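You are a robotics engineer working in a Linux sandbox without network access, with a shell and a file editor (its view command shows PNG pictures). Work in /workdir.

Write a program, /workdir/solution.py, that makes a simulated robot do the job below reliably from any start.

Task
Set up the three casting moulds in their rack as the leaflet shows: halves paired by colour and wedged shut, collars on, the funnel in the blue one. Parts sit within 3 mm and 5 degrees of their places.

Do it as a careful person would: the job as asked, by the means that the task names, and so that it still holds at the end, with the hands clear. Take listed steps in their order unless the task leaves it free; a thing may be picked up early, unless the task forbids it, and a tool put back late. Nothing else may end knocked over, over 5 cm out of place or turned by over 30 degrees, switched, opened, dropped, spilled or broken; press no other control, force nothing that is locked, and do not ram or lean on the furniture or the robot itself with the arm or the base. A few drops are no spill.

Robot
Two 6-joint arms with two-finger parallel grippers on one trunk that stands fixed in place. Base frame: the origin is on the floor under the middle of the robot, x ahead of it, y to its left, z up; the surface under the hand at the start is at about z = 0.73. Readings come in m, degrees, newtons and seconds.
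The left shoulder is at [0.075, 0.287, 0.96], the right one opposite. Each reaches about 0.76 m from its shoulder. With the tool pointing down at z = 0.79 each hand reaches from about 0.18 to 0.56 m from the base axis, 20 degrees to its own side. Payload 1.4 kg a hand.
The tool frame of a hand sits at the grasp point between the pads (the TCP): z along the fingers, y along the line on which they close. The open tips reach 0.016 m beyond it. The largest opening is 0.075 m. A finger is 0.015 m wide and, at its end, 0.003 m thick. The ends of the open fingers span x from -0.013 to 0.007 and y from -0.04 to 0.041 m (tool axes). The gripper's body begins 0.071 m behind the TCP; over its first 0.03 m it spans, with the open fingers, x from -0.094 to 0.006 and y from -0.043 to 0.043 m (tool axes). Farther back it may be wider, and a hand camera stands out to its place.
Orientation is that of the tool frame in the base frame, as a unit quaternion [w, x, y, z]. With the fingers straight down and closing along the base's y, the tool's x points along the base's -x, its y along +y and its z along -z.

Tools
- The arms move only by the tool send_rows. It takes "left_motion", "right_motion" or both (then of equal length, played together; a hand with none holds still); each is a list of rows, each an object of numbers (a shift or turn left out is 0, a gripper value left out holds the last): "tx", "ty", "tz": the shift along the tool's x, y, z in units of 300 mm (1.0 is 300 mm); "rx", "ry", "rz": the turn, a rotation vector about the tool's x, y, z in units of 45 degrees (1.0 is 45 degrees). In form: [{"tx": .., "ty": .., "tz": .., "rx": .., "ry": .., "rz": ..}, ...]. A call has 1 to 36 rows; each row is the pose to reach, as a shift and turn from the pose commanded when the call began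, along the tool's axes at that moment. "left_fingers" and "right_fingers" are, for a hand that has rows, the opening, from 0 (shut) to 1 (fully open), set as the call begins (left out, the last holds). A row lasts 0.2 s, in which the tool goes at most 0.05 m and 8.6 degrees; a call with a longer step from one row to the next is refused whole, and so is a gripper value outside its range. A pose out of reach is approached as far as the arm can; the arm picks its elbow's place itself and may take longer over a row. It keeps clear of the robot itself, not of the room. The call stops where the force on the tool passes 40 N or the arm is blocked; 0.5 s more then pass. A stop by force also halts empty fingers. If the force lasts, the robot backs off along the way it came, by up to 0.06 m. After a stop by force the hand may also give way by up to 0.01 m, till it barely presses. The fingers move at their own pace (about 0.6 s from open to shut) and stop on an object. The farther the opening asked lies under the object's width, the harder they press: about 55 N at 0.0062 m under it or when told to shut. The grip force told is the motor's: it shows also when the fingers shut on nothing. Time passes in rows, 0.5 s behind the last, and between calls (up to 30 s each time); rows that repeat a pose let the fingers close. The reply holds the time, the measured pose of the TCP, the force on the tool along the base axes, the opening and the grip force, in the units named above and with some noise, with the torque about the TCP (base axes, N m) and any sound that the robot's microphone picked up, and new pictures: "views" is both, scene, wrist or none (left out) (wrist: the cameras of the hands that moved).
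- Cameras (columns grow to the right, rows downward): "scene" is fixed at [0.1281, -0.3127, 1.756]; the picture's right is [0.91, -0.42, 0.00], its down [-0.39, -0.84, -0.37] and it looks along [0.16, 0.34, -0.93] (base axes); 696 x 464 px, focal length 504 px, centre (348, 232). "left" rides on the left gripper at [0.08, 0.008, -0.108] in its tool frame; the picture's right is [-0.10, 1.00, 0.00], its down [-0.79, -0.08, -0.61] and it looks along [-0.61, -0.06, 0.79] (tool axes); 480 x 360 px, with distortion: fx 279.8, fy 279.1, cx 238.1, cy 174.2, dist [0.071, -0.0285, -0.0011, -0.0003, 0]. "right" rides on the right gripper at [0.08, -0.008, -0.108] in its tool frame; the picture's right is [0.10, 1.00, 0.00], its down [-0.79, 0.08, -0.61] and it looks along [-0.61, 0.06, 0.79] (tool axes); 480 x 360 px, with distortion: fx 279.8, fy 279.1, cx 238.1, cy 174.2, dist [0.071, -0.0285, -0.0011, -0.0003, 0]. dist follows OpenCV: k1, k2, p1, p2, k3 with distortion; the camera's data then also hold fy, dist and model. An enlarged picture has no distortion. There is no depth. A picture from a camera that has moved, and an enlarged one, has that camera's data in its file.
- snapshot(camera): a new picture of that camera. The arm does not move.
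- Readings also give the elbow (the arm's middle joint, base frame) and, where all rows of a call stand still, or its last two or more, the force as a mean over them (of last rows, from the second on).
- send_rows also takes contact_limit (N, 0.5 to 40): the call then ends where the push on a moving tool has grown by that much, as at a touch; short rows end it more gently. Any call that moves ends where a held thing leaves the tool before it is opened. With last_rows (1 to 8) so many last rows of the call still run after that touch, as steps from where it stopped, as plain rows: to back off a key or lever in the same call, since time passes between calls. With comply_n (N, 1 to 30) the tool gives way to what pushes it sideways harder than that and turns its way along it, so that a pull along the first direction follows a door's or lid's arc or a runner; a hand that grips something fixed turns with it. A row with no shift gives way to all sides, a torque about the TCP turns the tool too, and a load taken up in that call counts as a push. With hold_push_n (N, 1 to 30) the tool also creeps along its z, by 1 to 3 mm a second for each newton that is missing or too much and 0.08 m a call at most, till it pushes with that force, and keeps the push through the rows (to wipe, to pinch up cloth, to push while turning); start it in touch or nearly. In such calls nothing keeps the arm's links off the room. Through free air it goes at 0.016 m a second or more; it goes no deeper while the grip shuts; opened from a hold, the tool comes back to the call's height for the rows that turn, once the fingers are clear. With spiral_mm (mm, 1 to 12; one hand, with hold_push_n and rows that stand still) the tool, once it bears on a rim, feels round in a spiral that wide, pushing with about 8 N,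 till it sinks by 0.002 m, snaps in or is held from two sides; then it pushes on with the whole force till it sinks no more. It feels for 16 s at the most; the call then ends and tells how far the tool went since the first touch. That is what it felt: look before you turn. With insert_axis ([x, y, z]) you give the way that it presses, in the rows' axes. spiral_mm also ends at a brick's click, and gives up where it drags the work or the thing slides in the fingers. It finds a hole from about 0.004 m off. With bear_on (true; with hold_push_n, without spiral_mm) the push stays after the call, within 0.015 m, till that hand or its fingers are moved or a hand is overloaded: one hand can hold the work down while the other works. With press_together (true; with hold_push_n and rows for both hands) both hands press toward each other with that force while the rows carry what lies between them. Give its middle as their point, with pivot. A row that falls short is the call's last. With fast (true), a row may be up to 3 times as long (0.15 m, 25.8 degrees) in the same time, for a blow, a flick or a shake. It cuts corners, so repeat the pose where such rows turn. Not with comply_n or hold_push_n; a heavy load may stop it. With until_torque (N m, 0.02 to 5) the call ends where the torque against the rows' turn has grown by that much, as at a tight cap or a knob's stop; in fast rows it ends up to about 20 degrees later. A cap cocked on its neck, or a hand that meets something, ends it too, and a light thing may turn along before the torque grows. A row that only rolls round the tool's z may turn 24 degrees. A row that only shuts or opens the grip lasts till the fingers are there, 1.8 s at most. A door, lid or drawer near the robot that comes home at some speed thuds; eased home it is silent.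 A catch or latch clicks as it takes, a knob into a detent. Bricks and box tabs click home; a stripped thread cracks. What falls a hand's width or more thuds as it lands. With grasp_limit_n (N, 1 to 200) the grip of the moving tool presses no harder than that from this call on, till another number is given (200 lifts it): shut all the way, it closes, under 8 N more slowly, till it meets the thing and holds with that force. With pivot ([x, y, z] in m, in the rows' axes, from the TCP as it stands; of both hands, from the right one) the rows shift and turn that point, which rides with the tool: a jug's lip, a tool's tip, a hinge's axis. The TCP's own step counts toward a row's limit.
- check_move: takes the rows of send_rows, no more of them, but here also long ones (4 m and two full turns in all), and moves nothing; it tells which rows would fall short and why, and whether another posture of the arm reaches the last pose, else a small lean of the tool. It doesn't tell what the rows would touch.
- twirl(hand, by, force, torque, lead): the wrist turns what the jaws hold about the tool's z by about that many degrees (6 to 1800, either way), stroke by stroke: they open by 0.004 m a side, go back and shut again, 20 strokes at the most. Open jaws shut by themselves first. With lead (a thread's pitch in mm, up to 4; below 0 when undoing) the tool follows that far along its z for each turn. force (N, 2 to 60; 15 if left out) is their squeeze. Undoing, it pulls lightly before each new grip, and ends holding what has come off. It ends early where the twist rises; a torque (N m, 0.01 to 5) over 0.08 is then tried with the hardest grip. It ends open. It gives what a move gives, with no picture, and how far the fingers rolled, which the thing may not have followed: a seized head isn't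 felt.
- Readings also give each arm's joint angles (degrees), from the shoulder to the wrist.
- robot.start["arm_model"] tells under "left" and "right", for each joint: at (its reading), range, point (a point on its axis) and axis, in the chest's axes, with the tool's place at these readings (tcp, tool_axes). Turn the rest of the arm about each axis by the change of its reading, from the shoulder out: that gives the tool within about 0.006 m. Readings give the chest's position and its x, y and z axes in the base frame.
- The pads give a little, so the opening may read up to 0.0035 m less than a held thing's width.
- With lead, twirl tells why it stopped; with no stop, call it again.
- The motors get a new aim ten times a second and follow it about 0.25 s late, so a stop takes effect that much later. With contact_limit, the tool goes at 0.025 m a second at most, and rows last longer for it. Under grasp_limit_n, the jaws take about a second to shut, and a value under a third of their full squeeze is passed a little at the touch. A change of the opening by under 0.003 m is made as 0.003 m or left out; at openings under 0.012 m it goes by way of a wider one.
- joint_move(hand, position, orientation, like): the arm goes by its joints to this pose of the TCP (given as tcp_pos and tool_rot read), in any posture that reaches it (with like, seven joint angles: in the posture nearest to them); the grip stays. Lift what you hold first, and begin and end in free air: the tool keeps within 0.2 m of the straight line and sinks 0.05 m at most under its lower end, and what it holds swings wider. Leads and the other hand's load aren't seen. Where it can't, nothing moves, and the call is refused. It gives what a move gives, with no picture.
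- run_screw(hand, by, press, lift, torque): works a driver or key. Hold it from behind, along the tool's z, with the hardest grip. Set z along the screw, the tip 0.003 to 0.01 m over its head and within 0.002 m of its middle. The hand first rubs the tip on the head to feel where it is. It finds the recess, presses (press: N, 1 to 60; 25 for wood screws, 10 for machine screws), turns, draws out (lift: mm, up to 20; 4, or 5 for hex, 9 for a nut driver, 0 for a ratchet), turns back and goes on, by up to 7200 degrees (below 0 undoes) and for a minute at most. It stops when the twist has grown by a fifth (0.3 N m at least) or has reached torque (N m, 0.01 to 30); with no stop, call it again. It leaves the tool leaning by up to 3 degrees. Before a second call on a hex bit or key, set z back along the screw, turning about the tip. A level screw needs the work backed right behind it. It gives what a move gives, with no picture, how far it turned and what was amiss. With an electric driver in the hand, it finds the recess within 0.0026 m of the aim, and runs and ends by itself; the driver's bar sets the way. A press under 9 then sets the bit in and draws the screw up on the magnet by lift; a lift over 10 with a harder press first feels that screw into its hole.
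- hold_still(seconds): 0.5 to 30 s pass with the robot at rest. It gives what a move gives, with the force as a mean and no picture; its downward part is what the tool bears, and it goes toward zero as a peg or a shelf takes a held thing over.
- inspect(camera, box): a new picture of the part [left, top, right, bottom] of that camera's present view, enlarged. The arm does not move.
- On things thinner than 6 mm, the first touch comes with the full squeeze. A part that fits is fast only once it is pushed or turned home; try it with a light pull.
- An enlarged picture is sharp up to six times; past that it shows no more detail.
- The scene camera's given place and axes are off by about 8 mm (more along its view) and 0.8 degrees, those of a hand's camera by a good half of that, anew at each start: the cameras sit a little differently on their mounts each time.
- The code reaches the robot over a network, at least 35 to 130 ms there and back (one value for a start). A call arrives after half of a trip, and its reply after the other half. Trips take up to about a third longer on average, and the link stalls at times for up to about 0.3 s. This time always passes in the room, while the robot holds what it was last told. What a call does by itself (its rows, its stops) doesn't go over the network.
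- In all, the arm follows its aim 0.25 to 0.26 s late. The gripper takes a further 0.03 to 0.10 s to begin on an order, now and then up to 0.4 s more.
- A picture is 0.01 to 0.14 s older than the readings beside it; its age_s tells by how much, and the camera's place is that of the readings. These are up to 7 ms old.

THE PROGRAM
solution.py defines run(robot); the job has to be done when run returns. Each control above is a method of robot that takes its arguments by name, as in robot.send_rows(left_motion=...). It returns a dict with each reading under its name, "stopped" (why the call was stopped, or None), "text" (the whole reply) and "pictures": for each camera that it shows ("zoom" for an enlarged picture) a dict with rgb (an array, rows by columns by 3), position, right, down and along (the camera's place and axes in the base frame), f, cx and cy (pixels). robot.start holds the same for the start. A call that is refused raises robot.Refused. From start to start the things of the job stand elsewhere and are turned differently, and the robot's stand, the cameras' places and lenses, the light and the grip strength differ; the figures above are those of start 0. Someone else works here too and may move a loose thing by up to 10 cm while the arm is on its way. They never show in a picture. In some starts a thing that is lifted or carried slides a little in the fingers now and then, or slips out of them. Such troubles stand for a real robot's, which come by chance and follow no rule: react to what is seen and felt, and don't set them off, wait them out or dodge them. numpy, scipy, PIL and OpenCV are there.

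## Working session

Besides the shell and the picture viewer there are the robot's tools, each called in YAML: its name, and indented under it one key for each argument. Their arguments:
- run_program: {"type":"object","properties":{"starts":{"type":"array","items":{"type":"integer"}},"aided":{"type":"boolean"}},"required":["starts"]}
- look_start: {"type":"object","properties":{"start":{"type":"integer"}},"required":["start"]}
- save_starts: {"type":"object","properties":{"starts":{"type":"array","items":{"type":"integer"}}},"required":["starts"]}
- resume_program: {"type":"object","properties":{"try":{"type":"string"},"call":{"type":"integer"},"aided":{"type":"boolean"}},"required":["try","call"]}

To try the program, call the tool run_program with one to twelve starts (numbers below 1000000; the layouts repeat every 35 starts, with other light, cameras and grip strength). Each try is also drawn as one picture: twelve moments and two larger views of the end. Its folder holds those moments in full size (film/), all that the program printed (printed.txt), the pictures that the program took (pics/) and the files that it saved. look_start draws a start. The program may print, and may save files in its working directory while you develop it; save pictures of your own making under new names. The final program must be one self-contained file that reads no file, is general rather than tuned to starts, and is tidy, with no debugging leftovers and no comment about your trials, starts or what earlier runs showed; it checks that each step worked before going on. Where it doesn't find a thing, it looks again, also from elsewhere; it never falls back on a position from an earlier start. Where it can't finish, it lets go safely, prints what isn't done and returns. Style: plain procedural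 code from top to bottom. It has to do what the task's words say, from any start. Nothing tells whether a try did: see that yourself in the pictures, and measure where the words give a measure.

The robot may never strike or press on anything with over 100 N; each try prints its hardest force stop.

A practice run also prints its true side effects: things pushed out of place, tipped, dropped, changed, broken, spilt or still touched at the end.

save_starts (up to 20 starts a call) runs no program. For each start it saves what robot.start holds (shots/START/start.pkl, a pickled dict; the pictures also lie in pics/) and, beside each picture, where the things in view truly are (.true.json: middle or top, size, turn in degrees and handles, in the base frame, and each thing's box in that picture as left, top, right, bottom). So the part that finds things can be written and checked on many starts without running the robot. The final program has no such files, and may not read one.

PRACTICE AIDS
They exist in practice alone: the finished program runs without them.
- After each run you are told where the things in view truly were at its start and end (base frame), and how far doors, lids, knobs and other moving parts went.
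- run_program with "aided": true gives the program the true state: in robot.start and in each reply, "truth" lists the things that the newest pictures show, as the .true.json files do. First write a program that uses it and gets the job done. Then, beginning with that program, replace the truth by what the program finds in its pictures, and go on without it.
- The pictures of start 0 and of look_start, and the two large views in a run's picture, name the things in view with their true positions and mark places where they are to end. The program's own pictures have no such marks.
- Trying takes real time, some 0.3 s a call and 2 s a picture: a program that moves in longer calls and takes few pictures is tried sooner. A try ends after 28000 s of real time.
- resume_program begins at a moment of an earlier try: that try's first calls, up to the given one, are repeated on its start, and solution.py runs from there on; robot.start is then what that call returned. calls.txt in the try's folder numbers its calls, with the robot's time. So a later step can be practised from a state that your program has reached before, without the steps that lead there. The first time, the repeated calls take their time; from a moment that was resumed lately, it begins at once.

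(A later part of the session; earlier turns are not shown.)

run_program:
  starts: [0,2]
  aided: true

```text
start 0: the program ran to its end; ended at 206 s after 117 calls; force stops 0; side effects: none; picture: runs/014_start0/film.png
truly, at the start (base frame, m): blue-striped mould half middle [0.438, 0.233, 0.784], turned 79.0 degrees; blue-striped mould half middle [0.276, -0.083, 0.784], turned -89.0 degrees; wooden wedge middle [0.206, 0.105, 0.777], turned -90.0 degrees; pouring collar middle [0.25, 0.244, 0.755], turned -77.0 degrees; green-striped mould half middle [0.392, 0.352, 0.784], turned -159.0 degrees; green-striped mould half middle [0.403, -0.271, 0.784], turned -42.0 degrees; wooden wedge middle [0.206, 0.03, 0.777], turned -90.0 degrees; pouring collar middle [0.258, 0.167, 0.755], turned 140.0 degrees; yellow-striped mould half middle [0.277, 0.398, 0.784], turned 41.0 degrees; yellow-striped mould half middle [0.324, -0.21, 0.784], turned -27.0 degrees; wooden wedge middle [0.206, -0.045, 0.777], turned -90.0 degrees; pouring collar middle [0.25, -0.256, 0.755], turned -115.0 degrees; slip funnel middle [0.352, -0.36, 0.772], turned 59.0 degrees; casting rack middle [0.369, 0.03, 0.777], turned -90.0 degrees; casting mould board middle [0.325, 0.03, 0.748], turned -90.0 degrees; casting mould leaflet middle [0.643, 0.004, 0.863], turned -81.0 degrees
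truly, at the end (base frame, m): blue-striped mould half middle [0.434, 0.235, 0.784], turned 78.0 degrees; blue-striped mould half middle [0.387, 0.13, 0.804], turned -90.0 degrees; wooden wedge middle [0.206, 0.105, 0.777], turned -90.0 degrees; pouring collar middle [0.25, 0.244, 0.755], turned -77.0 degrees; green-striped mould half middle [0.392, 0.352, 0.784], turned -159.0 degrees; green-striped mould half middle [0.388, 0.03, 0.804], turned -90.0 degrees; wooden wedge middle [0.206, 0.03, 0.777], turned -90.0 degrees; pouring collar middle [0.258, 0.167, 0.755], turned 140.0 degrees; yellow-striped mould half middle [0.277, 0.398, 0.784], turned 42.0 degrees; yellow-striped mould half middle [0.388, -0.069, 0.804], turned -90.0 degrees; wooden wedge middle [0.206, -0.045, 0.777], turned -90.0 degrees; pouring collar middle [0.25, -0.256, 0.755], turned -115.0 degrees; slip funnel middle [0.352, -0.36, 0.772], turned 59.0 degrees; casting rack middle [0.369, 0.03, 0.777], turned -90.0 degrees; casting mould board middle [0.325, 0.03, 0.748], turned -90.0 degrees; casting mould leaflet middle [0.643, 0.004, 0.863], turned -81.0 degrees
) score 0.66 seen TRUE (-1.0 0.0 -0.5) 0
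[59 v23] back half green right final cost 0.1 from (36.1 -301.6 0.3) w58 tilt 12>12
[62 v24]   pick 0.035 seen 0.86 (1.1 0.5 -1.0) 0.8deg gap 18.4
[64 v25]   pick 0.0 seen 0.78 (0.2 0.4 -1.2) 0.5deg gap 17.7
[67 v25]   grip 57.8 of 58.0, 32N res (-0.7 -0.7 0.4)
[75 v28]   lined 0.5deg (-1.1 -0.3 -0.8) res (-0.2 0.1 1.6) held 0.78 n113 bench
[77 v29]   lowered 0.3deg (1.8 -0.3 -3.6) res (0.2 0.0 1.4) F [0.3, 0.4, 1.7] held 0.76
[78 v29]   pushed res (0.0 -0.8 1.4) F [-1.8, -0.3, 0.4]
[79 v29]   pushed res (0.3 -0.1 2.3) F [0.8, 3.2, 1.0]
[84 v30]   DONE (-0.0 -0.2 0.6) (-0.4 -0.5 0.1) score 0.75 seen TRUE (0.0 0.0 -0.5) 0
[84 v30] back half yellow right final cost 0.1 from (-44.0 -239.1 0.9) w58 tilt 12>12
[86 v31]   pick 0.035 seen 0.89 (-0.1 -0.3 0.2) 0.3deg gap 30.0
[88 v32]   pick 0.0 seen 0.83 (-0.6 -0.0 0.6) 0.3deg gap 30.0
[91 v32]   grip 57.8 of 58.0, 34N res (-0.8 -0.7 -0.8)
[99 v35]   lined 0.6deg (0.5 -0.2 3.6) res (-0.5 0.3 -0.3) held 0.70 n124 NOBENCH
[101 v36]   lowered 0.7deg (3.4 0.0 -2.8) res (-0.1 -0.1 0.9) F [0.2, 0.2, -0.3] held 0.70
[102 v36]   pushed res (-0.0 -0.1 0.8) F [-3.7, -2.3, -1.6]
[103 v36]   pushed res (-0.2 -0.3 2.7) F [-1.1, 0.6, -0.2]
[108 v37]   DONE (-0.0 0.3 1.0) (0.0 -0.1 0.1) score 0.81 seen TRUE (0.0 1.0 -0.5) 0
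[108 v37] front half blue left final cost 0.5 from (67.8 204.8 -0.7) w58 tilt 0>0
[111 v38]   pick 0.035 seen 0.75 (0.2 0.4 0.6) 0.2deg gap 8.5
[113 v39]   pick 0.0 seen 0.75 (1.1 -0.4 0.4) 0.0deg gap 7.6
[116 v39]   grip 57.8 of 58.0, 33N res (0.4 -0.4 0.4)
  !! 117 stopped in row 5 (left hand): the held thing left the tool; the commanded pose is now the measured one ['stopped in row 5 (left hand): the held thing left the tool; the commanded pose is now the measured one']
pick(move):
           ~~~~^^^^^^
  File "solution.py", line 1451, in pick
    glide(hand, shift(z=0.1) @ tool_now(hand))
    ~~~~~^^^^^^^^^^^^^^^^^^^^^^^^^^^^^^^^^^^^^
  File "solution.py", line 695, in glide
    send(hand, [*aim_for(hand, path[1:-1], path[:-2]), aim_for(hand, path[-1], path[-2], force)], step)
    ~~~~^^^^^^^^^^^^^^^^^^^^^^^^^^^^^^^^^^^^^^^^^^^^^^^^^^^^^^^^^^^^^^^^^^^^^^^^^^^^^^^^^^^^^^^^^^^^^^^
  File "solution.py", line 671, in send
    raise Trouble(f"the {hand} arm stopped short ({reply['stopped'] or 'out of reach'})")
<run_path>.Trouble: the left arm stopped short (stopped in row 5 (left hand): the held thing left the tool; the commanded pose is now the measured one)

cpu 47

start 2: the program ran to its end; ended at 603 s after 354 calls; force stops 0; side effects: sm wedge is still touched; picture: runs/014_start2/film.png
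truly, at the start (base frame, m): blue-striped mould half middle [0.32, 0.414, 0.784], turned -42.0 degrees; blue-striped mould half middle [0.475, -0.252, 0.784], turned 85.0 degrees; wooden wedge middle [0.206, 0.105, 0.777], turned -90.0 degrees; pouring collar middle [0.262, 0.291, 0.755], turned -111.0 degrees; green-striped mould half middle [0.402, 0.358, 0.784], turned -133.0 degrees; green-striped mould half middle [0.376, -0.163, 0.784], turned -158.0 degrees; wooden wedge middle [0.206, 0.03, 0.777], turned -90.0 degrees; pouring collar middle [0.246, 0.174, 0.755], turned 162.0 degrees; yellow-striped mould half middle [0.353, 0.273, 0.784], turned -111.0 degrees; yellow-striped mould half middle [0.327, -0.353, 0.784], turned 38.0 degrees; wooden wedge middle [0.206, -0.045, 0.777], turned -90.0 degrees; pouring collar middle [0.292, -0.2, 0.755], turned 124.0 degrees; slip funnel middle [0.25, -0.335, 0.773], turned -90.0 degrees; casting rack middle [0.369, 0.03, 0.777], turned -90.0 degrees; casting mould board middle [0.325, 0.03, 0.748], turned -90.0 degrees; casting mould leaflet middle [0.612, 0.105, 0.863], turned -92.0 degrees
truly, at the end (base frame, m): blue-striped mould half middle [0.388, 0.131, 0.804], turned -90.0 degrees; blue-striped mould half middle [0.363, 0.131, 0.804], turned 90.0 degrees; wooden wedge middle [0.338, 0.028, 0.801], turned -90.0 degrees; pouring collar middle [0.262, 0.291, 0.755], turned -111.0 degrees; green-striped mould half middle [0.388, 0.03, 0.804], turned -90.0 degrees; green-striped mould half middle [0.363, 0.031, 0.804], turned 90.0 degrees; wooden wedge middle [0.33, -0.071, 0.842], turned -90.0 degrees; pouring collar middle [0.246, 0.174, 0.755], turned 162.0 degrees; yellow-striped mould half middle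 [0.384, -0.069, 0.804], turned -90.0 degrees; yellow-striped mould half middle [0.357, -0.069, 0.804], turned 90.0 degrees; wooden wedge middle [0.338, 0.13, 0.8], turned -90.0 degrees; pouring collar middle [0.292, -0.2, 0.755], turned 124.0 degrees; slip funnel middle [0.25, -0.335, 0.773], turned -90.0 degrees; casting rack middle [0.369, 0.03, 0.777], turned -90.0 degrees; casting mould board middle [0.325, 0.03, 0.748], turned -90.0 degrees; casting mould leaflet middle [0.612, 0.105, 0.863], turned -92.0 degrees
0
[279 v93] wedge green left final cost 2.8 from (-154.8 76.0 1.3) w40 tilt 1>0
[281 v94]   pick 0.035 seen 0.78 (1.1 -0.8 0.7) 0.4deg gap 17.2
[283 v95]   pick 0.0 seen 0.85 (1.7 -1.1 0.4) 0.5deg gap 16.5
[286 v95]   grip 39.3 of 40.0, 26N res (-0.0 0.4 -1.0)
[294 v98]   lined 1.6deg (-0.8 -0.5 -1.3) res (0.5 -0.0 -0.7) held 0.60 n72 bench
[296 v99]   lowered 1.7deg (0.2 2.6 -0.1) res (1.6 -1.3 2.6) F [1.7, -2.8, 2.5] held 0.57
[307 v101]   pressed 4 res (-1.2 1.6 -1.5) F [-1.8, 1.3, 3.8]
[308 v101]   pressed 8 res (-1.1 2.3 -0.0) F [-2.6, 2.3, 6.4]
[309 v101]   pressed 14 res (-1.0 2.7 0.3) F [-1.0, -1.4, 9.9]
[310 v101]   pressed 20 res (-1.1 3.7 -0.0) F [-2.3, -4.4, 15.4]
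[315 v102]   DONE (-1.0 -3.4 3.7) (2.3 -0.3 -0.1) score 0.69 seen TRUE (-0.5 -2.0 1.0) 2
[315 v102] wedge yellow right final cost 2.8 from (-154.3 -0.9 1.6) w40 tilt 1>0
[318 v103]   pick 0.035 seen 0.67 (1.0 1.3 0.5) 0.1deg gap 17.2
[320 v104]   pick 0.0 seen 0.89 (1.2 1.3 1.1) 0.2deg gap 17.7
[323 v104]   grip 39.3 of 40.0, 28N res (-0.7 0.1 0.1)
[331 v107]   lined 1.2deg (0.3 -0.6 -0.9) res (-0.6 0.7 -0.2) held 0.81 n74 bench
[333 v108]   lowered 0.4deg (1.0 -0.8 -12.2) res (0.3 0.6 13.2) F [2.4, 2.9, 10.4] held 0.85
[336 v109]   lined 1.3deg (-0.4 0.1 0.4) res (-0.5 -0.1 -1.0) held 0.78 n73 bench
[338 v110]   lowered 0.4deg (0.8 -0.0 -12.4) res (0.2 0.2 13.9) F [2.8, 2.2, 10.5] held 0.85
[341 v111]   lined 1.7deg (-0.5 -0.1 -1.2) res (-0.8 -0.1 0.2) held 0.79 n72 bench
[343 v112]   lowered 0.3deg (0.5 -0.2 -12.5) res (-0.1 0.1 14.3) F [3.5, 3.3, 10.9] held 0.85
[346 v113]   lined 1.2deg (-0.5 0.5 -0.8) res (-0.9 -0.3 -0.2) held 0.82 n68 bench
[348 v114]   lowered 0.6deg (0.2 0.8 -12.6) res (-0.0 -0.0 14.3) F [2.4, 1.5, 10.2] held 0.85
[351 v115]   lined 1.4deg (-0.6 -0.5 -1.6) res (-0.6 -0.0 0.8) held 0.79 n66 bench
[353 v116]   lowered 0.5deg (0.9 -0.3 -12.6) res (-0.0 -0.0 14.1) F [1.4, 1.9, 10.6] held 0.84
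Traceback (most recent call last):
  File "solution.py", line 1726, in run
    try: _run(R)
         ~~~~^^^
  File "solution.py", line 1652, in run
    do_step(step)
    ~~~~~~~^^^^^^
  File "solution.py", line 1638, in do_step
    place(move, step if move.final else None)
    ~~~~~^^^^^^^^^^^^^^^^^^^^^^^^^^^^^^^^^^^^
  File "solution.py", line 1574, in place
    seat = lower_into_seat(move, step)
  File "solution.py", line 1553, in lower_into_seat
    raise Trouble(f"the {part.kind} does not go into its seat")
<run_path>.Trouble: the wedge does not go into its seat

cpu 97
```

```bash
cd /workdir && grep -v -e ' pick ' -e ' grip ' runs/014_start2/printed.txt | head -75 | cut -c1-150
```

```text
[76 v32] surveyed 12 parts ['funnel'] leaflet True mount {'left': np.float64(0.9188821206028125), 'right': np.float64(0.9047140233301313)}
[76 v32] back half blue left final cost 0.1 from (-48.0 387.4 1.2) w58 tilt 12>12
[92 v37]   lined 0.7deg (1.4 -1.2 -0.6) res (-1.5 0.2 0.3) held 0.80 n115 bench
[94 v38]   lined 0.1deg (0.9 0.3 0.6) res (-1.1 -0.2 -1.0) held 0.81 n115 bench
[96 v39]   lowered 0.2deg (4.8 -0.4 -1.9) res (-0.9 0.4 0.6) F [0.7, 0.0, 1.2] held 0.74
[97 v39]   pushed res (0.2 1.1 0.8) F [-2.9, 1.2, -1.2]
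[98 v39]   pushed res (0.2 0.1 2.4) F [0.1, -0.4, 1.1]
[103 v40]   DONE (0.1 1.4 0.8) (0.5 -0.2 0.3) score 0.79 seen TRUE (0.0 1.0 -0.5) 0
[103 v40] back half green left final cost 0.1 from (34.8 329.6 -0.6) w58 tilt 11>12
[118 v45]   lined 0.1deg (-0.4 -1.9 0.9) res (-1.2 0.3 -0.6) held 0.79 n117 bench
[120 v46]   lined 0.4deg (0.8 1.7 -0.5) res (-0.8 -0.8 -0.3) held 0.81 n117 bench
[122 v47]   lined 0.3deg (0.0 1.0 -1.0) res (-0.2 -0.9 1.0) held 0.80 n117 bench
[124 v48]   lowered 0.3deg (3.4 0.7 -2.8) res (-0.2 0.3 1.5) F [0.1, 0.7, -0.4] held 0.79
[125 v48]   pushed res (0.5 0.4 0.5) F [-4.6, 2.9, -1.7]
[126 v48]   pushed res (0.5 -0.0 2.5) F [-0.4, -0.1, -0.6]
[131 v49]   DONE (-0.5 0.7 0.8) (0.7 -0.2 1.0) score 0.80 seen TRUE (-1.0 0.0 -0.5) 0
[131 v49] back half yellow left final cost 0.3 from (-15.2 241.8 0.7) w58 tilt 23>24
[146 v54]   lined 0.3deg (2.3 -0.2 -1.0) res (-1.3 0.3 0.5) held 0.78 n116 NOBENCH
[148 v55]   lined 0.1deg (0.6 0.3 0.9) res (-0.5 -0.3 -0.9) held 0.78 n115 NOBENCH
[150 v56]   lowered 0.2deg (3.6 0.1 -3.6) res (-0.1 0.1 1.6) F [-0.1, 0.1, 0.1] held 0.76
[151 v56]   pushed res (0.2 0.5 1.3) F [-0.6, -1.0, -1.0]
[152 v56]   pushed res (-0.4 0.1 2.8) F [-5.5, 5.0, -1.1]
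[157 v57]   DONE (0.1 0.9 1.4) (0.0 -0.1 0.3) score 0.87 seen TRUE (-1.0 1.0 -0.5) 0
[157 v57] front half blue right final cost 1.0 from (106.4 -284.2 -0.5) w58 tilt 36>36
[173 v62]   lined 0.6deg (0.8 2.3 -0.2) res (-0.7 -1.5 0.9) held 0.78 n119 bench
[175 v63]   lined 0.5deg (3.0 1.8 1.3) res (-1.8 -1.4 -1.4) held 0.78 n117 bench
[177 v64]   lined 0.5deg (1.9 -1.8 -2.5) res (-1.8 0.6 1.7) held 0.76 n120 bench
[179 v65]   lined 0.2deg (0.8 0.2 0.1) res (-1.2 0.5 0.2) held 0.76 n121 bench
[181 v66]   lowered 0.4deg (6.8 1.0 -2.7) res (-0.8 -0.7 1.2) F [-0.6, 1.2, -0.2] held 0.87
[182 v66]   pushed res (-0.3 -0.5 1.1) F [-3.6, -4.8, -2.8]
[183 v66]   pushed res (-0.2 -0.0 2.7) F [-1.7, 5.0, 3.2]
[188 v67]   DONE (-1.8 0.0 1.2) (-0.1 2.6 0.8) score 0.85 seen TRUE (-1.0 -0.0 -0.5) 0
[188 v67] front half green right final cost 0.4 from (7.9 -195.1 0.4) w58 tilt 12>12
[203 v72]   lined 0.9deg (0.0 1.4 1.2) res (0.1 -0.9 -0.4) held 0.78 n135 bench
[205 v73]   lined 0.2deg (-0.1 -0.8 -1.9) res (0.0 0.3 1.3) held 0.73 n137 bench
[207 v74]   lowered 0.3deg (5.7 -0.0 -3.4) res (-0.1 -0.5 2.2) F [0.1, 0.1, -0.2] held 0.74
[208 v74]   pushed res (-1.7 -0.5 0.3) F [-5.2, -5.3, -1.5]
[209 v74]   pushed res (-1.1 -0.1 2.9) F [-0.8, 2.5, -0.2]
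[214 v75]   DONE (-2.5 0.4 0.5) (-0.4 1.7 -0.0) score 0.76 seen TRUE (-3.0 1.0 -0.5) 0
[214 v75] front half yellow right final cost 0.3 from (-42.1 -384.3 0.4) w58 tilt 12>12
[229 v80]   lined 0.4deg (-0.2 1.7 1.6) res (-0.4 -0.5 -0.9) held 0.82 n126 bench
[231 v81]   lined 0.4deg (-0.4 0.7 -1.1) res (0.4 -0.7 0.5) held 0.77 n126 bench
[233 v82]   lowered 0.4deg (5.8 0.8 -3.8) res (-1.2 0.0 2.3) F [0.9, 0.6, 1.0] held 0.83
[234 v82]   pushed res (-5.0 -0.4 1.8) F [-5.2, -1.8, 0.1]
[235 v82]   pushed res (-4.8 -0.1 4.6) F [-7.5, -2.5, 0.2]
[240 v83]   DONE (-5.5 0.2 0.4) (-0.8 1.2 0.5) score 0.79 seen TRUE (-7.0 1.0 -0.5) 0
[240 v83] wedge blue left final cost 2.2 from (-154.5 -74.5 1.2) w40 tilt 0>0
[256 v88]   lined 0.7deg (3.7 -0.9 1.0) res (-1.1 0.1 -1.0) held 0.85 n73 bench
[258 v89]   lined 0.2deg (0.9 0.3 -0.2) res (-1.2 -0.2 -1.0) held 0.94 n73 bench
[260 v90]   lowered 0.6deg (1.2 -0.0 0.0) res (-0.3 0.2 0.9) F [-0.5, -0.2, 2.3] held 0.76
[271 v92]   pressed 4 res (-0.9 1.3 3.0) F [-0.4, -1.1, 6.0]
[272 v92]   pressed 8 res (-1.0 1.6 2.5) F [-0.4, -1.7, 8.3]
[273 v92]   pressed 14 res (-0.8 2.2 1.5) F [-0.5, -2.9, 12.4]
[274 v92]   pressed 20 res (-1.2 2.5 0.5) F [-0.3, -4.0, 13.8]
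[279 v93]   DONE (-1.0 -0.1 -1.1) (0.3 0.3 -0.1) score 0.96 seen TRUE (-0.5 0.0 -2.0) 0
[279 v93] wedge green left final cost 2.8 from (-154.8 76.0 1.3) w40 tilt 1>0
[294 v98]   lined 1.6deg (-0.8 -0.5 -1.3) res (0.5 -0.0 -0.7) held 0.60 n72 bench
[296 v99]   lowered 1.7deg (0.2 2.6 -0.1) res (1.6 -1.3 2.6) F [1.7, -2.8, 2.5] held 0.57
[307 v101]   pressed 4 res (-1.2 1.6 -1.5) F [-1.8, 1.3, 3.8]
[308 v101]   pressed 8 res (-1.1 2.3 -0.0) F [-2.6, 2.3, 6.4]
[309 v101]   pressed 14 res (-1.0 2.7 0.3) F [-1.0, -1.4, 9.9]
[310 v101]   pressed 20 res (-1.1 3.7 -0.0) F [-2.3, -4.4, 15.4]
[315 v102]   DONE (-1.0 -3.4 3.7) (2.3 -0.3 -0.1) score 0.69 seen TRUE (-0.5 -2.0 1.0) 2
[315 v102] wedge yellow right final cost 2.8 from (-154.3 -0.9 1.6) w40 tilt 1>0
[331 v107]   lined 1.2deg (0.3 -0.6 -0.9) res (-0.6 0.7 -0.2) held 0.81 n74 bench
[333 v108]   lowered 0.4deg (1.0 -0.8 -12.2) res (0.3 0.6 13.2) F [2.4, 2.9, 10.4] held 0.85
[336 v109]   lined 1.3deg (-0.4 0.1 0.4) res (-0.5 -0.1 -1.0) held 0.78 n73 bench
[338 v110]   lowered 0.4deg (0.8 -0.0 -12.4) res (0.2 0.2 13.9) F [2.8, 2.2, 10.5] held 0.85
[341 v111]   lined 1.7deg (-0.5 -0.1 -1.2) res (-0.8 -0.1 0.2) held 0.79 n72 bench
[343 v112]   lowered 0.3deg (0.5 -0.2 -12.5) res (-0.1 0.1 14.3) F [3.5, 3.3, 10.9] held 0.85
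[346 v113]   lined 1.2deg (-0.5 0.5 -0.8) res (-0.9 -0.3 -0.2) held 0.82 n68 bench
[348 v114]   lowered 0.6deg (0.2 0.8 -12.6) res (-0.0 -0.0 14.3) F [2.4, 1.5, 10.2] held 0.85
[351 v115]   lined 1.4deg (-0.6 -0.5 -1.6) res (-0.6 -0.0 0.8) held 0.79 n66 bench
[353 v116]   lowered 0.5deg (0.9 -0.3 -12.6) res (-0.0 -0.0 14.1) F [1.4, 1.9, 10.6] held 0.84
Traceback (most recent call last):
```

```bash
cd /workdir && ls -la . src dev tmp | head -80 && wc -l src/*.py dev/*.py && cat build.sh && cat src/p1_frames.py src/p2_shapes.py
```

```text
.:
total 132
drwxr-xr-x 10 agent agent  4096 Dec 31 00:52 .
drwxr-xr-x 22 root  root   4096 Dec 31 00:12 ..
drwxr-xr-x  2 agent agent  4096 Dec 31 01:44 __pycache__
-rwxr-xr-x  1 agent agent   251 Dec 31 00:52 build.sh
drwxr-xr-x  2 agent agent  4096 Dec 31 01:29 dev
drwxr-xr-x  2 agent agent  4096 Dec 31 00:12 pics
drwxr-xr-x 31 agent agent  4096 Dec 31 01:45 runs
drwxr-xr-x 37 agent agent  4096 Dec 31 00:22 shots
-rw-r--r--  1 agent agent 88071 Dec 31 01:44 solution.py
drwxr-xr-x  2 agent agent  4096 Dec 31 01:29 src
drwxr-xr-x  3 agent agent  4096 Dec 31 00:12 start0
drwxr-xr-x  2 agent agent  4096 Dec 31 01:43 tmp

dev:
total 72
drwxr-xr-x  2 agent agent  4096 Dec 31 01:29 .
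drwxr-xr-x 10 agent agent  4096 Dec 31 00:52 ..
-rw-r--r--  1 agent agent  4107 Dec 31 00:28 base0.py
-rw-r--r--  1 agent agent 10104 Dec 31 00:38 cal.py
-rw-r--r--  1 agent agent  1077 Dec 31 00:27 e1.py
-rw-r--r--  1 agent agent  2456 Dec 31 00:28 e2.py
-rw-r--r--  1 agent agent  1102 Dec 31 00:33 e3.py
-rw-r--r--  1 agent agent  1960 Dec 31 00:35 e4.py
-rw-r--r--  1 agent agent   873 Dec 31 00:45 e5.py
-rw-r--r--  1 agent agent  2008 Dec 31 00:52 e6.py
-rw-r--r--  1 agent agent  4859 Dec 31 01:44 hooks.py
-rw-r--r--  1 agent agent  3007 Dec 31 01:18 lib.py
-rw-r--r--  1 agent agent   296 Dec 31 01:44 main.py
-rw-r--r--  1 agent agent   462 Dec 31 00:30 mont.py

src:
total 104
drwxr-xr-x  2 agent agent  4096 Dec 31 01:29 .
drwxr-xr-x 10 agent agent  4096 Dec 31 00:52 ..
-rw-r--r--  1 agent agent  5229 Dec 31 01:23 p1_frames.py
-rw-r--r--  1 agent agent 11734 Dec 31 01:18 p2_shapes.py
-rw-r--r--  1 agent agent 12786 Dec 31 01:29 p3_vision.py
-rw-r--r--  1 agent agent 10619 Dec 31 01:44 p4_motion.py
-rw-r--r--  1 agent agent 21725 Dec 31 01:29 p5_seeing.py
-rw-r--r--  1 agent agent  9015 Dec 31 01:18 p6_planning.py
-rw-r--r--  1 agent agent 11808 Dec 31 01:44 p7_handling.py

tmp:
total 30880
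drwxr-xr-x  2 agent agent    4096 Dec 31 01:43 .
drwxr-xr-x 10 agent agent    4096 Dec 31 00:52 ..
-rw-r--r--  1 agent agent  765394 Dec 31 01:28 a.png
-rw-r--r--  1 agent agent 1270067 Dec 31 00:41 b.png
-rw-r--r--  1 agent agent    1426 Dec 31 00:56 c1.py
-rw-r--r--  1 agent agent    2018 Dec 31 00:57 c2.py
-rw-r--r--  1 agent agent    2807 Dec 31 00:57 c3.py
-rw-r--r--  1 agent agent     873 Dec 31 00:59 c4.py
-rw-r--r--  1 agent agent    1175 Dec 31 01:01 d1.py
-rw-r--r--  1 agent agent  423020 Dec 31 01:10 d1_011_start0.pkl
-rw-r--r--  1 agent agent  479088 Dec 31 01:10 d1_012_start16.pkl
-rw-r--r--  1 agent agent     724 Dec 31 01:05 d2.py
-rw-r--r--  1 agent agent     395 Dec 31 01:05 d3.py
-rw-r--r--  1 agent agent     639 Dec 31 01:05 d4.py
-rw-r--r--  1 agent agent     874 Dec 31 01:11 d5.py
-rw-r--r--  1 agent agent   84816 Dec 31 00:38 err.pkl
-rw-r--r--  1 agent agent     866 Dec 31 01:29 f1.py
-rw-r--r--  1 agent agent  121375 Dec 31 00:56 fit_011_start0.pkl
-rw-r--r--  1 agent agent  112838 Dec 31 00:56 fit_011_start10.pkl
-rw-r--r--  1 agent agent  102401 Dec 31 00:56 fit_011_start18.pkl
-rw-r--r--  1 agent agent  117719 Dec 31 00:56 fit_012_start16.pkl
-rw-r--r--  1 agent agent   97391 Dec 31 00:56 fit_012_start24.pkl
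-rw-r--r--  1 agent agent  107255 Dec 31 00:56 fit_012_start26.pkl
-rw-r--r--  1 agent agent  110291 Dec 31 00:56 fit_012_start60.pkl
-rw-r--r--  1 agent agent  106980 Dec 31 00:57 fit_012_start68.pkl
-rw-r--r--  1 agent agent  114517 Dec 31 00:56 fit_012_start8.pkl
-rw-r--r--  1 agent agent    1280 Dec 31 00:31 g1.py
-rw-r--r--  1 agent agent    1155 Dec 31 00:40 g10.py
-rw-r--r--  1 agent agent     237 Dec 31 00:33 g2.py
-rw-r--r--  1 agent agent    1608 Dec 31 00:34 g3.py
-rw-r--r--  1 agent agent     899 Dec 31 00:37 g4.py
-rw-r--r--  1 agent agent    1020 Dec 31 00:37 g5.py
-rw-r--r--  1 agent agent     659 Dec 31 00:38 g6.py
-rw-r--r--  1 agent agent    1347 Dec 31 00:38 g7.py
   143 src/p1_frames.py
   218 src/p2_shapes.py
   235 src/p3_vision.py
   229 src/p4_motion.py
   417 src/p5_seeing.py
   152 src/p6_planning.py
   260 src/p7_handling.py
    86 dev/base0.py
   154 dev/cal.py
    15 dev/e1.py
    34 dev/e2.py
    24 dev/e3.py
    35 dev/e4.py
    19 dev/e5.py
    28 dev/e6.py
    66 dev/hooks.py
    46 dev/lib.py
     9 dev/main.py
     9 dev/mont.py
  2179 total
#!/bin/bash
# usage: build.sh [dev script]; without one, builds the clean program
cd /workdir
if [ -z "$1" ]; then cat src/p*.py | grep -v '# dbg$' > solution.py; else cat src/p*.py dev/hooks.py "$@" > solution.py; fi
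python -m py_compile solution.py
"""Set up the three casting moulds in their rack, in the order of the leaflet.

Lengths are in metres and angles in degrees.  A pose is a 4 x 4 matrix in the base frame.
The bench frame lies on the board under the middle of the rack, x towards its back wall.
"""
import heapq
from functools import lru_cache
from types import SimpleNamespace

import cv2
import numpy as np
from scipy.spatial import ConvexHull
from scipy.spatial.transform import Rotation

S = SimpleNamespace()


# ---------------------------------------------------------------- frames

def turn(axis, degrees):
    angle = np.radians(np.asarray(degrees, float))
    i, j = {"x": (1, 2), "y": (2, 0), "z": (0, 1)}[axis]
    pose = np.broadcast_to(np.eye(4), angle.shape + (4, 4)).copy()
    pose[..., i, i] = pose[..., j, j] = np.cos(angle)
    pose[..., j, i], pose[..., i, j] = np.sin(angle), -np.sin(angle)
    return pose


def shift(x=0.0, y=0.0, z=0.0):
    offset = np.stack(np.broadcast_arrays(x, y, z), -1)
    pose = np.broadcast_to(np.eye(4), offset.shape[:-1] + (4, 4)).copy()
    pose[..., :3, 3] = offset
    return pose


def inverse(pose):
    result = pose.copy()
    result[..., :3, :3] = np.swapaxes(pose[..., :3, :3], -1, -2)
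    result[..., :3, 3:] = -result[..., :3, :3] @ pose[..., :3, 3:]
    return result


def transform(pose, points):
    return np.asarray(points) @ np.swapaxes(pose[..., :3, :3], -1, -2) + pose[..., None, :3, 3]


def place_of(pose, point):
    return pose[..., :3, :3] @ np.asarray(point, float) + pose[..., :3, 3]


def from_vector(vector):
    """The pose for a rotation vector in radians followed by a shift."""
    pose = shift(*vector[3:])
    pose[:3, :3] = Rotation.from_rotvec(vector[:3]).as_matrix()
    return pose


def to_vector(pose):
    return np.concatenate([Rotation.from_matrix(pose[..., :3, :3]).as_rotvec(), pose[..., :3, 3]], -1)


def nudged(pose, point, change):
    """A pose turned about one of its points and shifted, both along the base axes."""
    pivot = place_of(pose, point)
    return shift(*pivot) @ from_vector(change) @ shift(*-pivot) @ pose


def change_between(before, after, point):
    return np.r_[to_vector(after @ inverse(before))[:3], place_of(after, point) - place_of(before, point)]


def length(vectors):
    return np.sqrt((vectors * vectors).sum(-1))


def unit(vectors):
    return vectors / (length(vectors)[..., None] + 1e-12)


def heading(pose):
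    return np.degrees(np.arctan2(pose[1, 0] - pose[0, 1], pose[0, 0] + pose[1, 1]))


def ramp(value, zero, one):
    return np.clip((value - zero) / (one - zero), 0, 1)


# ---------------------------------------------------------------- arms

SIDE = {"left": 1, "right": -1}
OTHER = {"left": "right", "right": "left"}
JOINT_LOW = np.array([-148.0, -88, 2, -88, 2, -118])
JOINT_HIGH = np.array([173.0, 118, 175, 88, 178, 118])
PARKED = np.array([-55.0, -25, 105, 75, 90, 0])
OVERVIEW = np.array([25.0, -15, 105, 80, 90, 25])
DOWN = turn("y", 180)
OPEN = 0.075


def link_poses(hand, q):
    """Poses of the upper arm, the forearm, the wrist link and the tool at joint angles q."""
    side, q = SIDE[hand], np.moveaxis(np.asarray(q, float), -1, 0)
    upper = shift(0.06, 0.3 * side, 0.96) @ turn("z", -side * q[0]) @ shift(0.02) @ turn("y", q[1])
    fore = upper @ shift(z=0.264) @ turn("y", q[2] - 90)
    wrist = fore @ shift(0.245, 0, 0.06) @ turn("y", q[3])
    flange = wrist @ shift(0.074) @ turn("z", side * (q[4] - 90)) @ turn("x", -side * q[5])
    return upper, fore, wrist, flange @ shift(0.1663, 0, -0.044) @ turn("y", 90)


def tool_at(hand, q):
    return link_poses(hand, q)[3]


def joints_for(hand, tool):
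    """Joint angles that give a tool pose; they hold NaN where it is out of reach."""
    side = SIDE[hand]
    wrist = place_of(tool, (-0.044, 0, -0.1663)) - (0.06, 0.3 * side, 0.96)
    swing = np.arctan2(wrist[..., 1], wrist[..., 0])
    local = turn("z", -np.degrees(swing)) @ tool
    yaw = np.arcsin(np.clip(local[..., 1, 2], -1, 1))
    pitch = np.arctan2(-local[..., 2, 2], local[..., 0, 2]) % (2 * np.pi)
    pitch = np.where(pitch > 1.5 * np.pi, pitch - 2 * np.pi, pitch)
    rest = turn("z", -np.degrees(yaw)) @ turn("y", -np.degrees(pitch)) @ local
    roll = np.arctan2(rest[..., 2, 1], rest[..., 1, 1])
    out = np.hypot(wrist[..., 0], wrist[..., 1]) - 0.02 - 0.074 * np.cos(pitch)
    up = wrist[..., 2] + 0.074 * np.sin(pitch)
    upper, fore = 0.264, np.hypot(0.245, 0.06)
    cosine = (out ** 2 + up ** 2 - upper ** 2 - fore ** 2) / (2 * upper * fore)
    bend = np.arccos(np.where(abs(cosine) < 0.995, cosine, np.nan))
    shoulder = np.arctan2(out, up) - np.arctan2(fore * np.sin(bend), upper + fore * np.cos(bend))
    elbow = bend + np.arctan2(0.06, 0.245)
    angles = [-side * swing, shoulder, elbow, pitch - shoulder - elbow + np.pi / 2, side * yaw + np.pi / 2, -side * roll]
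    return np.degrees(np.stack(angles, -1))


def joint_room(q):
    """Degrees left to the nearest joint stop; negative where there is no such posture."""
    return np.nan_to_num(np.minimum(q - JOINT_LOW, JOINT_HIGH - q).min(-1), nan=-99.0)


def camera_mount(hand):
    side = SIDE[hand]
    return shift(0.08, 0.008 * side, -0.1085) @ turn("z", 90 + 5.57 * side) @ turn("x", -37.7)


# ---------------------------------------------------------------- shapes
# A shape has points on its edges, to be matched with pictures, and convex solids, which hide
# things and must not be hit.  An edge point is a row: place, direction, the normals of the
# faces on its left and right, their colours, and whether it shows in outline only.

PLAIN, WHITE, STRIPE, BLUE, GREEN, YELLOW, BROWN, RED, WOOD, DARK = range(10)
COLOUR_NAMES = {BLUE: "blue", GREEN: "green", YELLOW: "yellow"}
SLOTS = {BLUE: 0.1, GREEN: 0.0, YELLOW: -0.1}
BOARD = (-0.209, 0.121, -0.42, 0.42)
COUNTS = {"half": 6, "wedge": 3, "collar": 3, "funnel": 1}
TABLE_Z, FLOOR_Z, RIB_Z, MOULD_Z = -0.012, 0.020, 0.032, 0.105
BACK_X, JOINT_X, FRONT_X, HOLDER_X = 0.0345, 0.0065, -0.0215, -0.1593


def edge(start, end, left, right, colours, step, outline=False):
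    start, end = np.asarray(start, float), np.asarray(end, float)
    count = max(1, int(length(end - start) / step))
    points = start + np.outer((np.arange(count) + 1) / (count + 1), end - start)
    return np.c_[points, np.tile(np.r_[unit(end - start), left, right, colours, outline], (count, 1))]


def moved_edges(pose, edges):
    vectors = edges[:, :12].reshape(-1, 4, 3) @ pose[:3, :3].T
    vectors[:, 0] += pose[:3, 3]
    return np.c_[vectors.reshape(-1, 12), edges[:, 12:]]


def profile_sides(profile):
    """Start, end, outward normal and previous normal of each side of an anticlockwise x-z profile."""
    corners = np.array([(x, 0.0, z) for x, z in profile])
    ends = np.roll(corners, -1, 0)
    normals = unit(np.cross((0, 1, 0), ends - corners))
    return zip(corners, ends, normals, np.roll(normals, 1, 0))


def prism_edges(profile, near, far, colour, step):
    y, both, edges = np.array([0.0, 1, 0]), (colour, colour), []
    for start, end, normal, previous in profile_sides(profile):
        edges += [edge(start + near * y, start + far * y, normal, previous, both, step),
                  edge(start + near * y, end + near * y, -y, normal, both, step),
                  edge(end + far * y, start + far * y, y, normal, both, step)]
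    return np.vstack(edges)


def lathe_edges(profile, colour):
    rings, lines = [], []
    for start, end, normal, previous in profile_sides(profile):
        if normal @ previous < 0.9:
            rings.append(np.r_[start, 0, 1, 0, normal, previous, colour, colour, 0])
        if normal[0] > 0.3:
            left, right = turn("z", (-5, 5))[:, :3, :3] @ normal
            lines.append(edge(start, end, left, right, (colour, colour), 0.003, True))
    return np.vstack([moved_edges(pose, np.vstack(rings + lines)) for pose in turn("z", np.arange(0, 360, 10))])


def patch_edges(pose, half_x, half_y, colours, step=0.004):
    corners = [(-half_x, -half_y, 0), (half_x, -half_y, 0), (half_x, half_y, 0), (-half_x, half_y, 0)]
    sides = [edge(corners[i - 1], corners[i], (0, 0, 1), (0, 0, 1), colours, step) for i in range(4)]
    return moved_edges(pose, np.vstack(sides))


def solid(corners):
    corners = np.array(corners, float)
    middle = (corners.min(0) + corners.max(0)) / 2
    planes = np.unique(ConvexHull(corners).equations.round(7) + 0.0, axis=0)
    return SimpleNamespace(corners=corners, planes=planes, middle=middle, radius=length(corners - middle).max())


def moved_solid(pose, body):
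    return SimpleNamespace(corners=transform(pose, body.corners), planes=body.planes @ inverse(pose),
                           middle=place_of(pose, body.middle), radius=body.radius)


def rectangle(x0, x1, z0, z1):
    return [(x0, z0), (x1, z0), (x1, z1), (x0, z1)]


def prism(profile, near, far):
    return solid([(x, y, z) for x, z in profile for y in (near, far)])


def lathe(profile):
    return solid([(r * np.cos(a), r * np.sin(a), z) for r, z in profile for a in np.arange(12) * np.pi / 6])


def shape(edges, solids, rests=(), twins=(), axial=False):
    """rests are the turns in which it lies on a level surface, twins the moves after which it looks
    nearly the same; axial shapes are round about z."""
    corners = np.vstack([body.corners for body in solids])
    middle = (corners.min(0) + corners.max(0)) / 2
    rests = [rest @ shift(*-middle) for rest in rests]
    rests = [shift(z=-transform(rest, corners)[:, 2].min()) @ rest for rest in rests]
    return SimpleNamespace(edges=np.vstack(edges), solids=solids, corners=corners, middle=middle, rests=rests,
                           twins=[np.eye(4), *twins], axial=axial)


def half_shape():
    """A mould half stands on its origin with its cavity towards x."""
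    profile = rectangle(-0.014, 0.014, 0, 0.085)
    block = prism_edges(profile, -0.029, 0.029, WHITE, 0.004)
    block = block[length(block[:, :3] - (0.014, 0, 0.085)) > 0.0145]
    rim = np.array([[0.013, 0, 0.085, 0, 1, 0, -1, 0, 0.1, 0, 0, 1, WHITE, WHITE, 0]])
    notch = [moved_edges(shift(0.014) @ turn("z", angle), rim) for angle in range(105, 256, 15)]
    top = patch_edges(shift(-0.009, 0, 0.085), 0.004, 0.027, (STRIPE, PLAIN))
    back = patch_edges(shift(-0.014, 0, 0.076) @ turn("y", -90), 0.007, 0.027, (STRIPE, PLAIN))
    rests = [*turn("y", (0, 90, -90)), *turn("x", (90, -90))]
    twins = [shift(z=0.0425) @ turn(axis, 180) @ shift(z=-0.0425) for axis in "xyz"]
    return shape([block, top, back] + notch, [prism(profile, -0.029, 0.029)], rests, twins)


def wedge_shape():
    """A wedge stands on its thin end, its flat face through the origin and towards x."""
    profile = [(-0.007, 0), (0, 0), (0, 0.07), (-0.018, 0.07)]
    rests = [*turn("y", (0, -81, 90, -55, 55)), *turn("x", (90, -90))]
    bisector = shift(-0.00625, 0, 0.035) @ turn("y", -4.465)
    twin = bisector @ turn("z", 180) @ inverse(bisector)
    return shape([prism_edges(profile, -0.02, 0.02, BROWN, 0.003)], [prism(profile, -0.02, 0.02)], rests, [twin])


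def collar_shape():
    profile = [(0.0075, 0), (0.0118, 0), (0.0118, 0.008), (0.0195, 0.008), (0.0195, 0.026), (0.012, 0.026)]
    edges = lathe_edges(profile, WHITE)
    edges = edges[np.hypot(edges[:, 0], edges[:, 1]) > 0.01]
    return shape([edges], [lathe(profile[1:3]), lathe(profile[3:5])], turn("y", (0, 90, 180)), axial=True)


def funnel_shape():
    profile = [(0.004, 0), (0.0067, 0), (0.0067, 0.02), (0.016, 0.02), (0.016, 0.023), (0.0075, 0.023),
               (0.028, 0.048), (0.028, 0.06), (0.025, 0.06), (0.025, 0.049), (0.004, 0.024)]
    edges = lathe_edges(profile, RED)
    inner = (edges[:, 2] > 0.0235) & (edges[:, 2] < 0.055) & (edges[:, 14] == 0) & (np.hypot(edges[:, 0], edges[:, 1]) < 0.027)
    solids = [lathe(profile[1:3]), lathe(profile[3:5]), lathe(profile[5:8])]
    return shape([edges[~inner]], solids, turn("y", (0, 66, 180)), axial=True)


def bench_shape():
    """The rack on its board, with the rails that hold the wedges and the ring that holds the funnel."""
    front = [(-0.056, FLOOR_Z), (-0.0295, FLOOR_Z), (-0.0355, 0.062), (-0.056, 0.062)]
    trough = [(-0.056, 0), (0.056, 0), (0.056, 0.07), (BACK_X, 0.07), (BACK_X, FLOOR_Z)] + front[1:]
    board = rectangle(*BOARD[:2], TABLE_Z, 0)
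    edges = [prism_edges(trough, -0.155, 0.155, WOOD, 0.008), prism_edges(board, *BOARD[2:], WOOD, 0.02)]
    solids = [prism(part, -0.155, 0.155) for part in
              (rectangle(-0.056, 0.056, 0, FLOOR_Z), rectangle(BACK_X, 0.056, FLOOR_Z, 0.07), front)]
    for colour, y in SLOTS.items():
        edges += [patch_edges(shift(-0.047, y, 0.062), 0.007, 0.025, (colour, PLAIN)),
                  patch_edges(shift(-0.056, y, 0.0415) @ turn("y", -90), 0.0105, 0.025, (colour, PLAIN))]
        for near in (y + 0.0305, y - 0.0375):
            ribs = prism_edges(rectangle(-0.025, 0.034, FLOOR_Z, RIB_Z), near, near + 0.007, PLAIN, 0.007)
            edges.append(ribs[(ribs[:, 2] > RIB_Z - 1e-4) & (abs(ribs[:, 3]) > 0.9)])
    for x in (-0.171, -0.153):
        rail = rectangle(x, x + 0.0054, 0, 0.024)
        edges.append(prism_edges(rail, -0.11, 0.11, PLAIN, 0.02))
        solids.append(prism(rail, -0.11, 0.11))
    ring = moved_solid(shift(-0.119, -0.365), lathe([(0.02, 0), (0.02, 0.021)]))
    return shape(edges, solids + [ring, prism(board, *BOARD[2:])])


def leaflet_shape():
    """The leaflet leans back from its lower edge, which lies on the origin."""
    sheet = patch_edges(turn("y", -60) @ shift(0.15), 0.15, 0.21, (WHITE, PLAIN), 0.008)
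    return shape([sheet], [prism([(-0.002, 0), (0.19, 0), (0.155, 0.265), (0.15, 0.265)], -0.21, 0.21)])


# Sections of a finger: z in the tool frame, the x of its two edges, and its thickness.
FINGER = np.array([(0.0153, 0.0018, 0.006, 0.0022), (0.0103, -0.0077, 0.0064, 0.003), (0.0008, -0.0157, 0.0071, 0.0042),
                   (-0.0092, -0.0225, 0.0079, 0.005), (-0.0212, -0.0301, 0.0089, 0.0073), (-0.0322, -0.0372, 0.0097, 0.0113),
                   (-0.0412, -0.058, 0.0104, 0.0141), (-0.06, -0.095, 0.012, 0.026)])


def finger_outline():
    """The open fingers as the hand's own camera sees them."""
    edges, facing = [], (0.6, 0, -0.8)
    for side in (1, -1):
        inner = [(back, side * OPEN / 2, z) for z, back, _, _ in FINGER[5::-1]]
        outer = [(front, side * (OPEN / 2 + thick), z) for z, _, front, thick in FINGER[:7]]
        line = np.array(inner + outer)[::side]
        edges += [edge(a, b, facing, facing, (DARK, PLAIN), length(b - a) / 4.5) for a, b in zip(line, line[1:])]
    edges = np.vstack(edges)
    return SimpleNamespace(edges=edges, solids=[], corners=edges[:, :3], middle=np.zeros(3))


def hand_solids(opening):
    """What hides the view from a hand's camera, in the tool frame."""
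    solids = [prism(rectangle(-0.095, 0.01, -0.1, -0.067), -0.07, 0.07)]
    for side in (1, -1):
        for sections in (FINGER[:5], FINGER[4:]):
            solids.append(solid([(x + np.sign(x) * 0.001, side * (opening / 2 + y), z + 0.001) for z, back, front, thick in sections
                                 for x in (back - 0.002, front) for y in (-0.0005, thick + 0.001)]))
    return solids


def hand_balls(opening):
    """Balls (x, y, z, radius) in the tool frame that fill the fingers, the gripper and its camera."""
    balls = []
    for z in (0.0145, 0.009, 0.002, -0.006, -0.015, -0.026, -0.039, -0.053):
        back, front, thick = (np.interp(-z, -FINGER[:, 0], FINGER[:, i]) for i in (1, 2, 3))
        radius = max(thick / 2, 0.0015)
        for x in np.linspace(back + radius - 0.002, front - radius, 2 + int((front - back) / (0.008 + thick))):
            balls += [(x, side * (opening / 2 + radius), z, radius) for side in (1, -1)]
    wide = max(0.03, opening / 2 + 0.012)
    balls += [(x, y, -0.077, 0.018) for x in (-0.083, -0.043, -0.003) for y in (-wide, 0, wide)]
    balls += [(-0.05, 0, z, 0.044) for z in (-0.11, -0.14, -0.17)]
    balls += [(x, 0, -0.125, 0.018) for x in (0.005, 0.03, 0.055)]
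    balls += [(0.09 + x, y, -0.119 + z, 0.012) for x, z in ((0.012, 0), (-0.012, 0), (0, 0.012), (0, -0.012)) for y in (-0.014, 0.014)]
    return np.array(balls)


SHAPES = {"half": half_shape(), "wedge": wedge_shape(), "collar": collar_shape(), "funnel": funnel_shape(),
          "bench": bench_shape(), "leaflet": leaflet_shape()}
FORE_BALLS = np.array([(0, 0, 0, 0.055)] + [(x, 0, 0.06, 0.045) for x in (0.06, 0.12, 0.18, 0.245)])
WRIST_BALLS = np.array([(0.04, 0, 0, 0.045), (0.074, 0, 0.03, 0.04)])
TRUNK = [prism(rectangle(-0.09, 0.15, 0.87, 0.893), -0.42, 0.42), prism(rectangle(-0.09, -0.02, 0.893, 1.9), -0.04, 0.04)]
TRUNK += [moved_solid(shift(0.065, y), lathe([(0.06, 0.893), (0.06, 1.01)])) for y in (-0.3, 0.3)]
TABLE = prism(rectangle(-0.6, 0.6, -0.1, TABLE_Z), -0.9, 0.9)
LOOSE_ZONE = prism(rectangle(-0.22, 0.25, -0.1, 0.085), -0.5, 0.5)
LEAFLET_ZONE = prism([(0.12, -0.1), (0.5, -0.1), (0.5, 0.26), (0.25, 0.26), (0.12, 0.02)], -0.45, 0.45)
```

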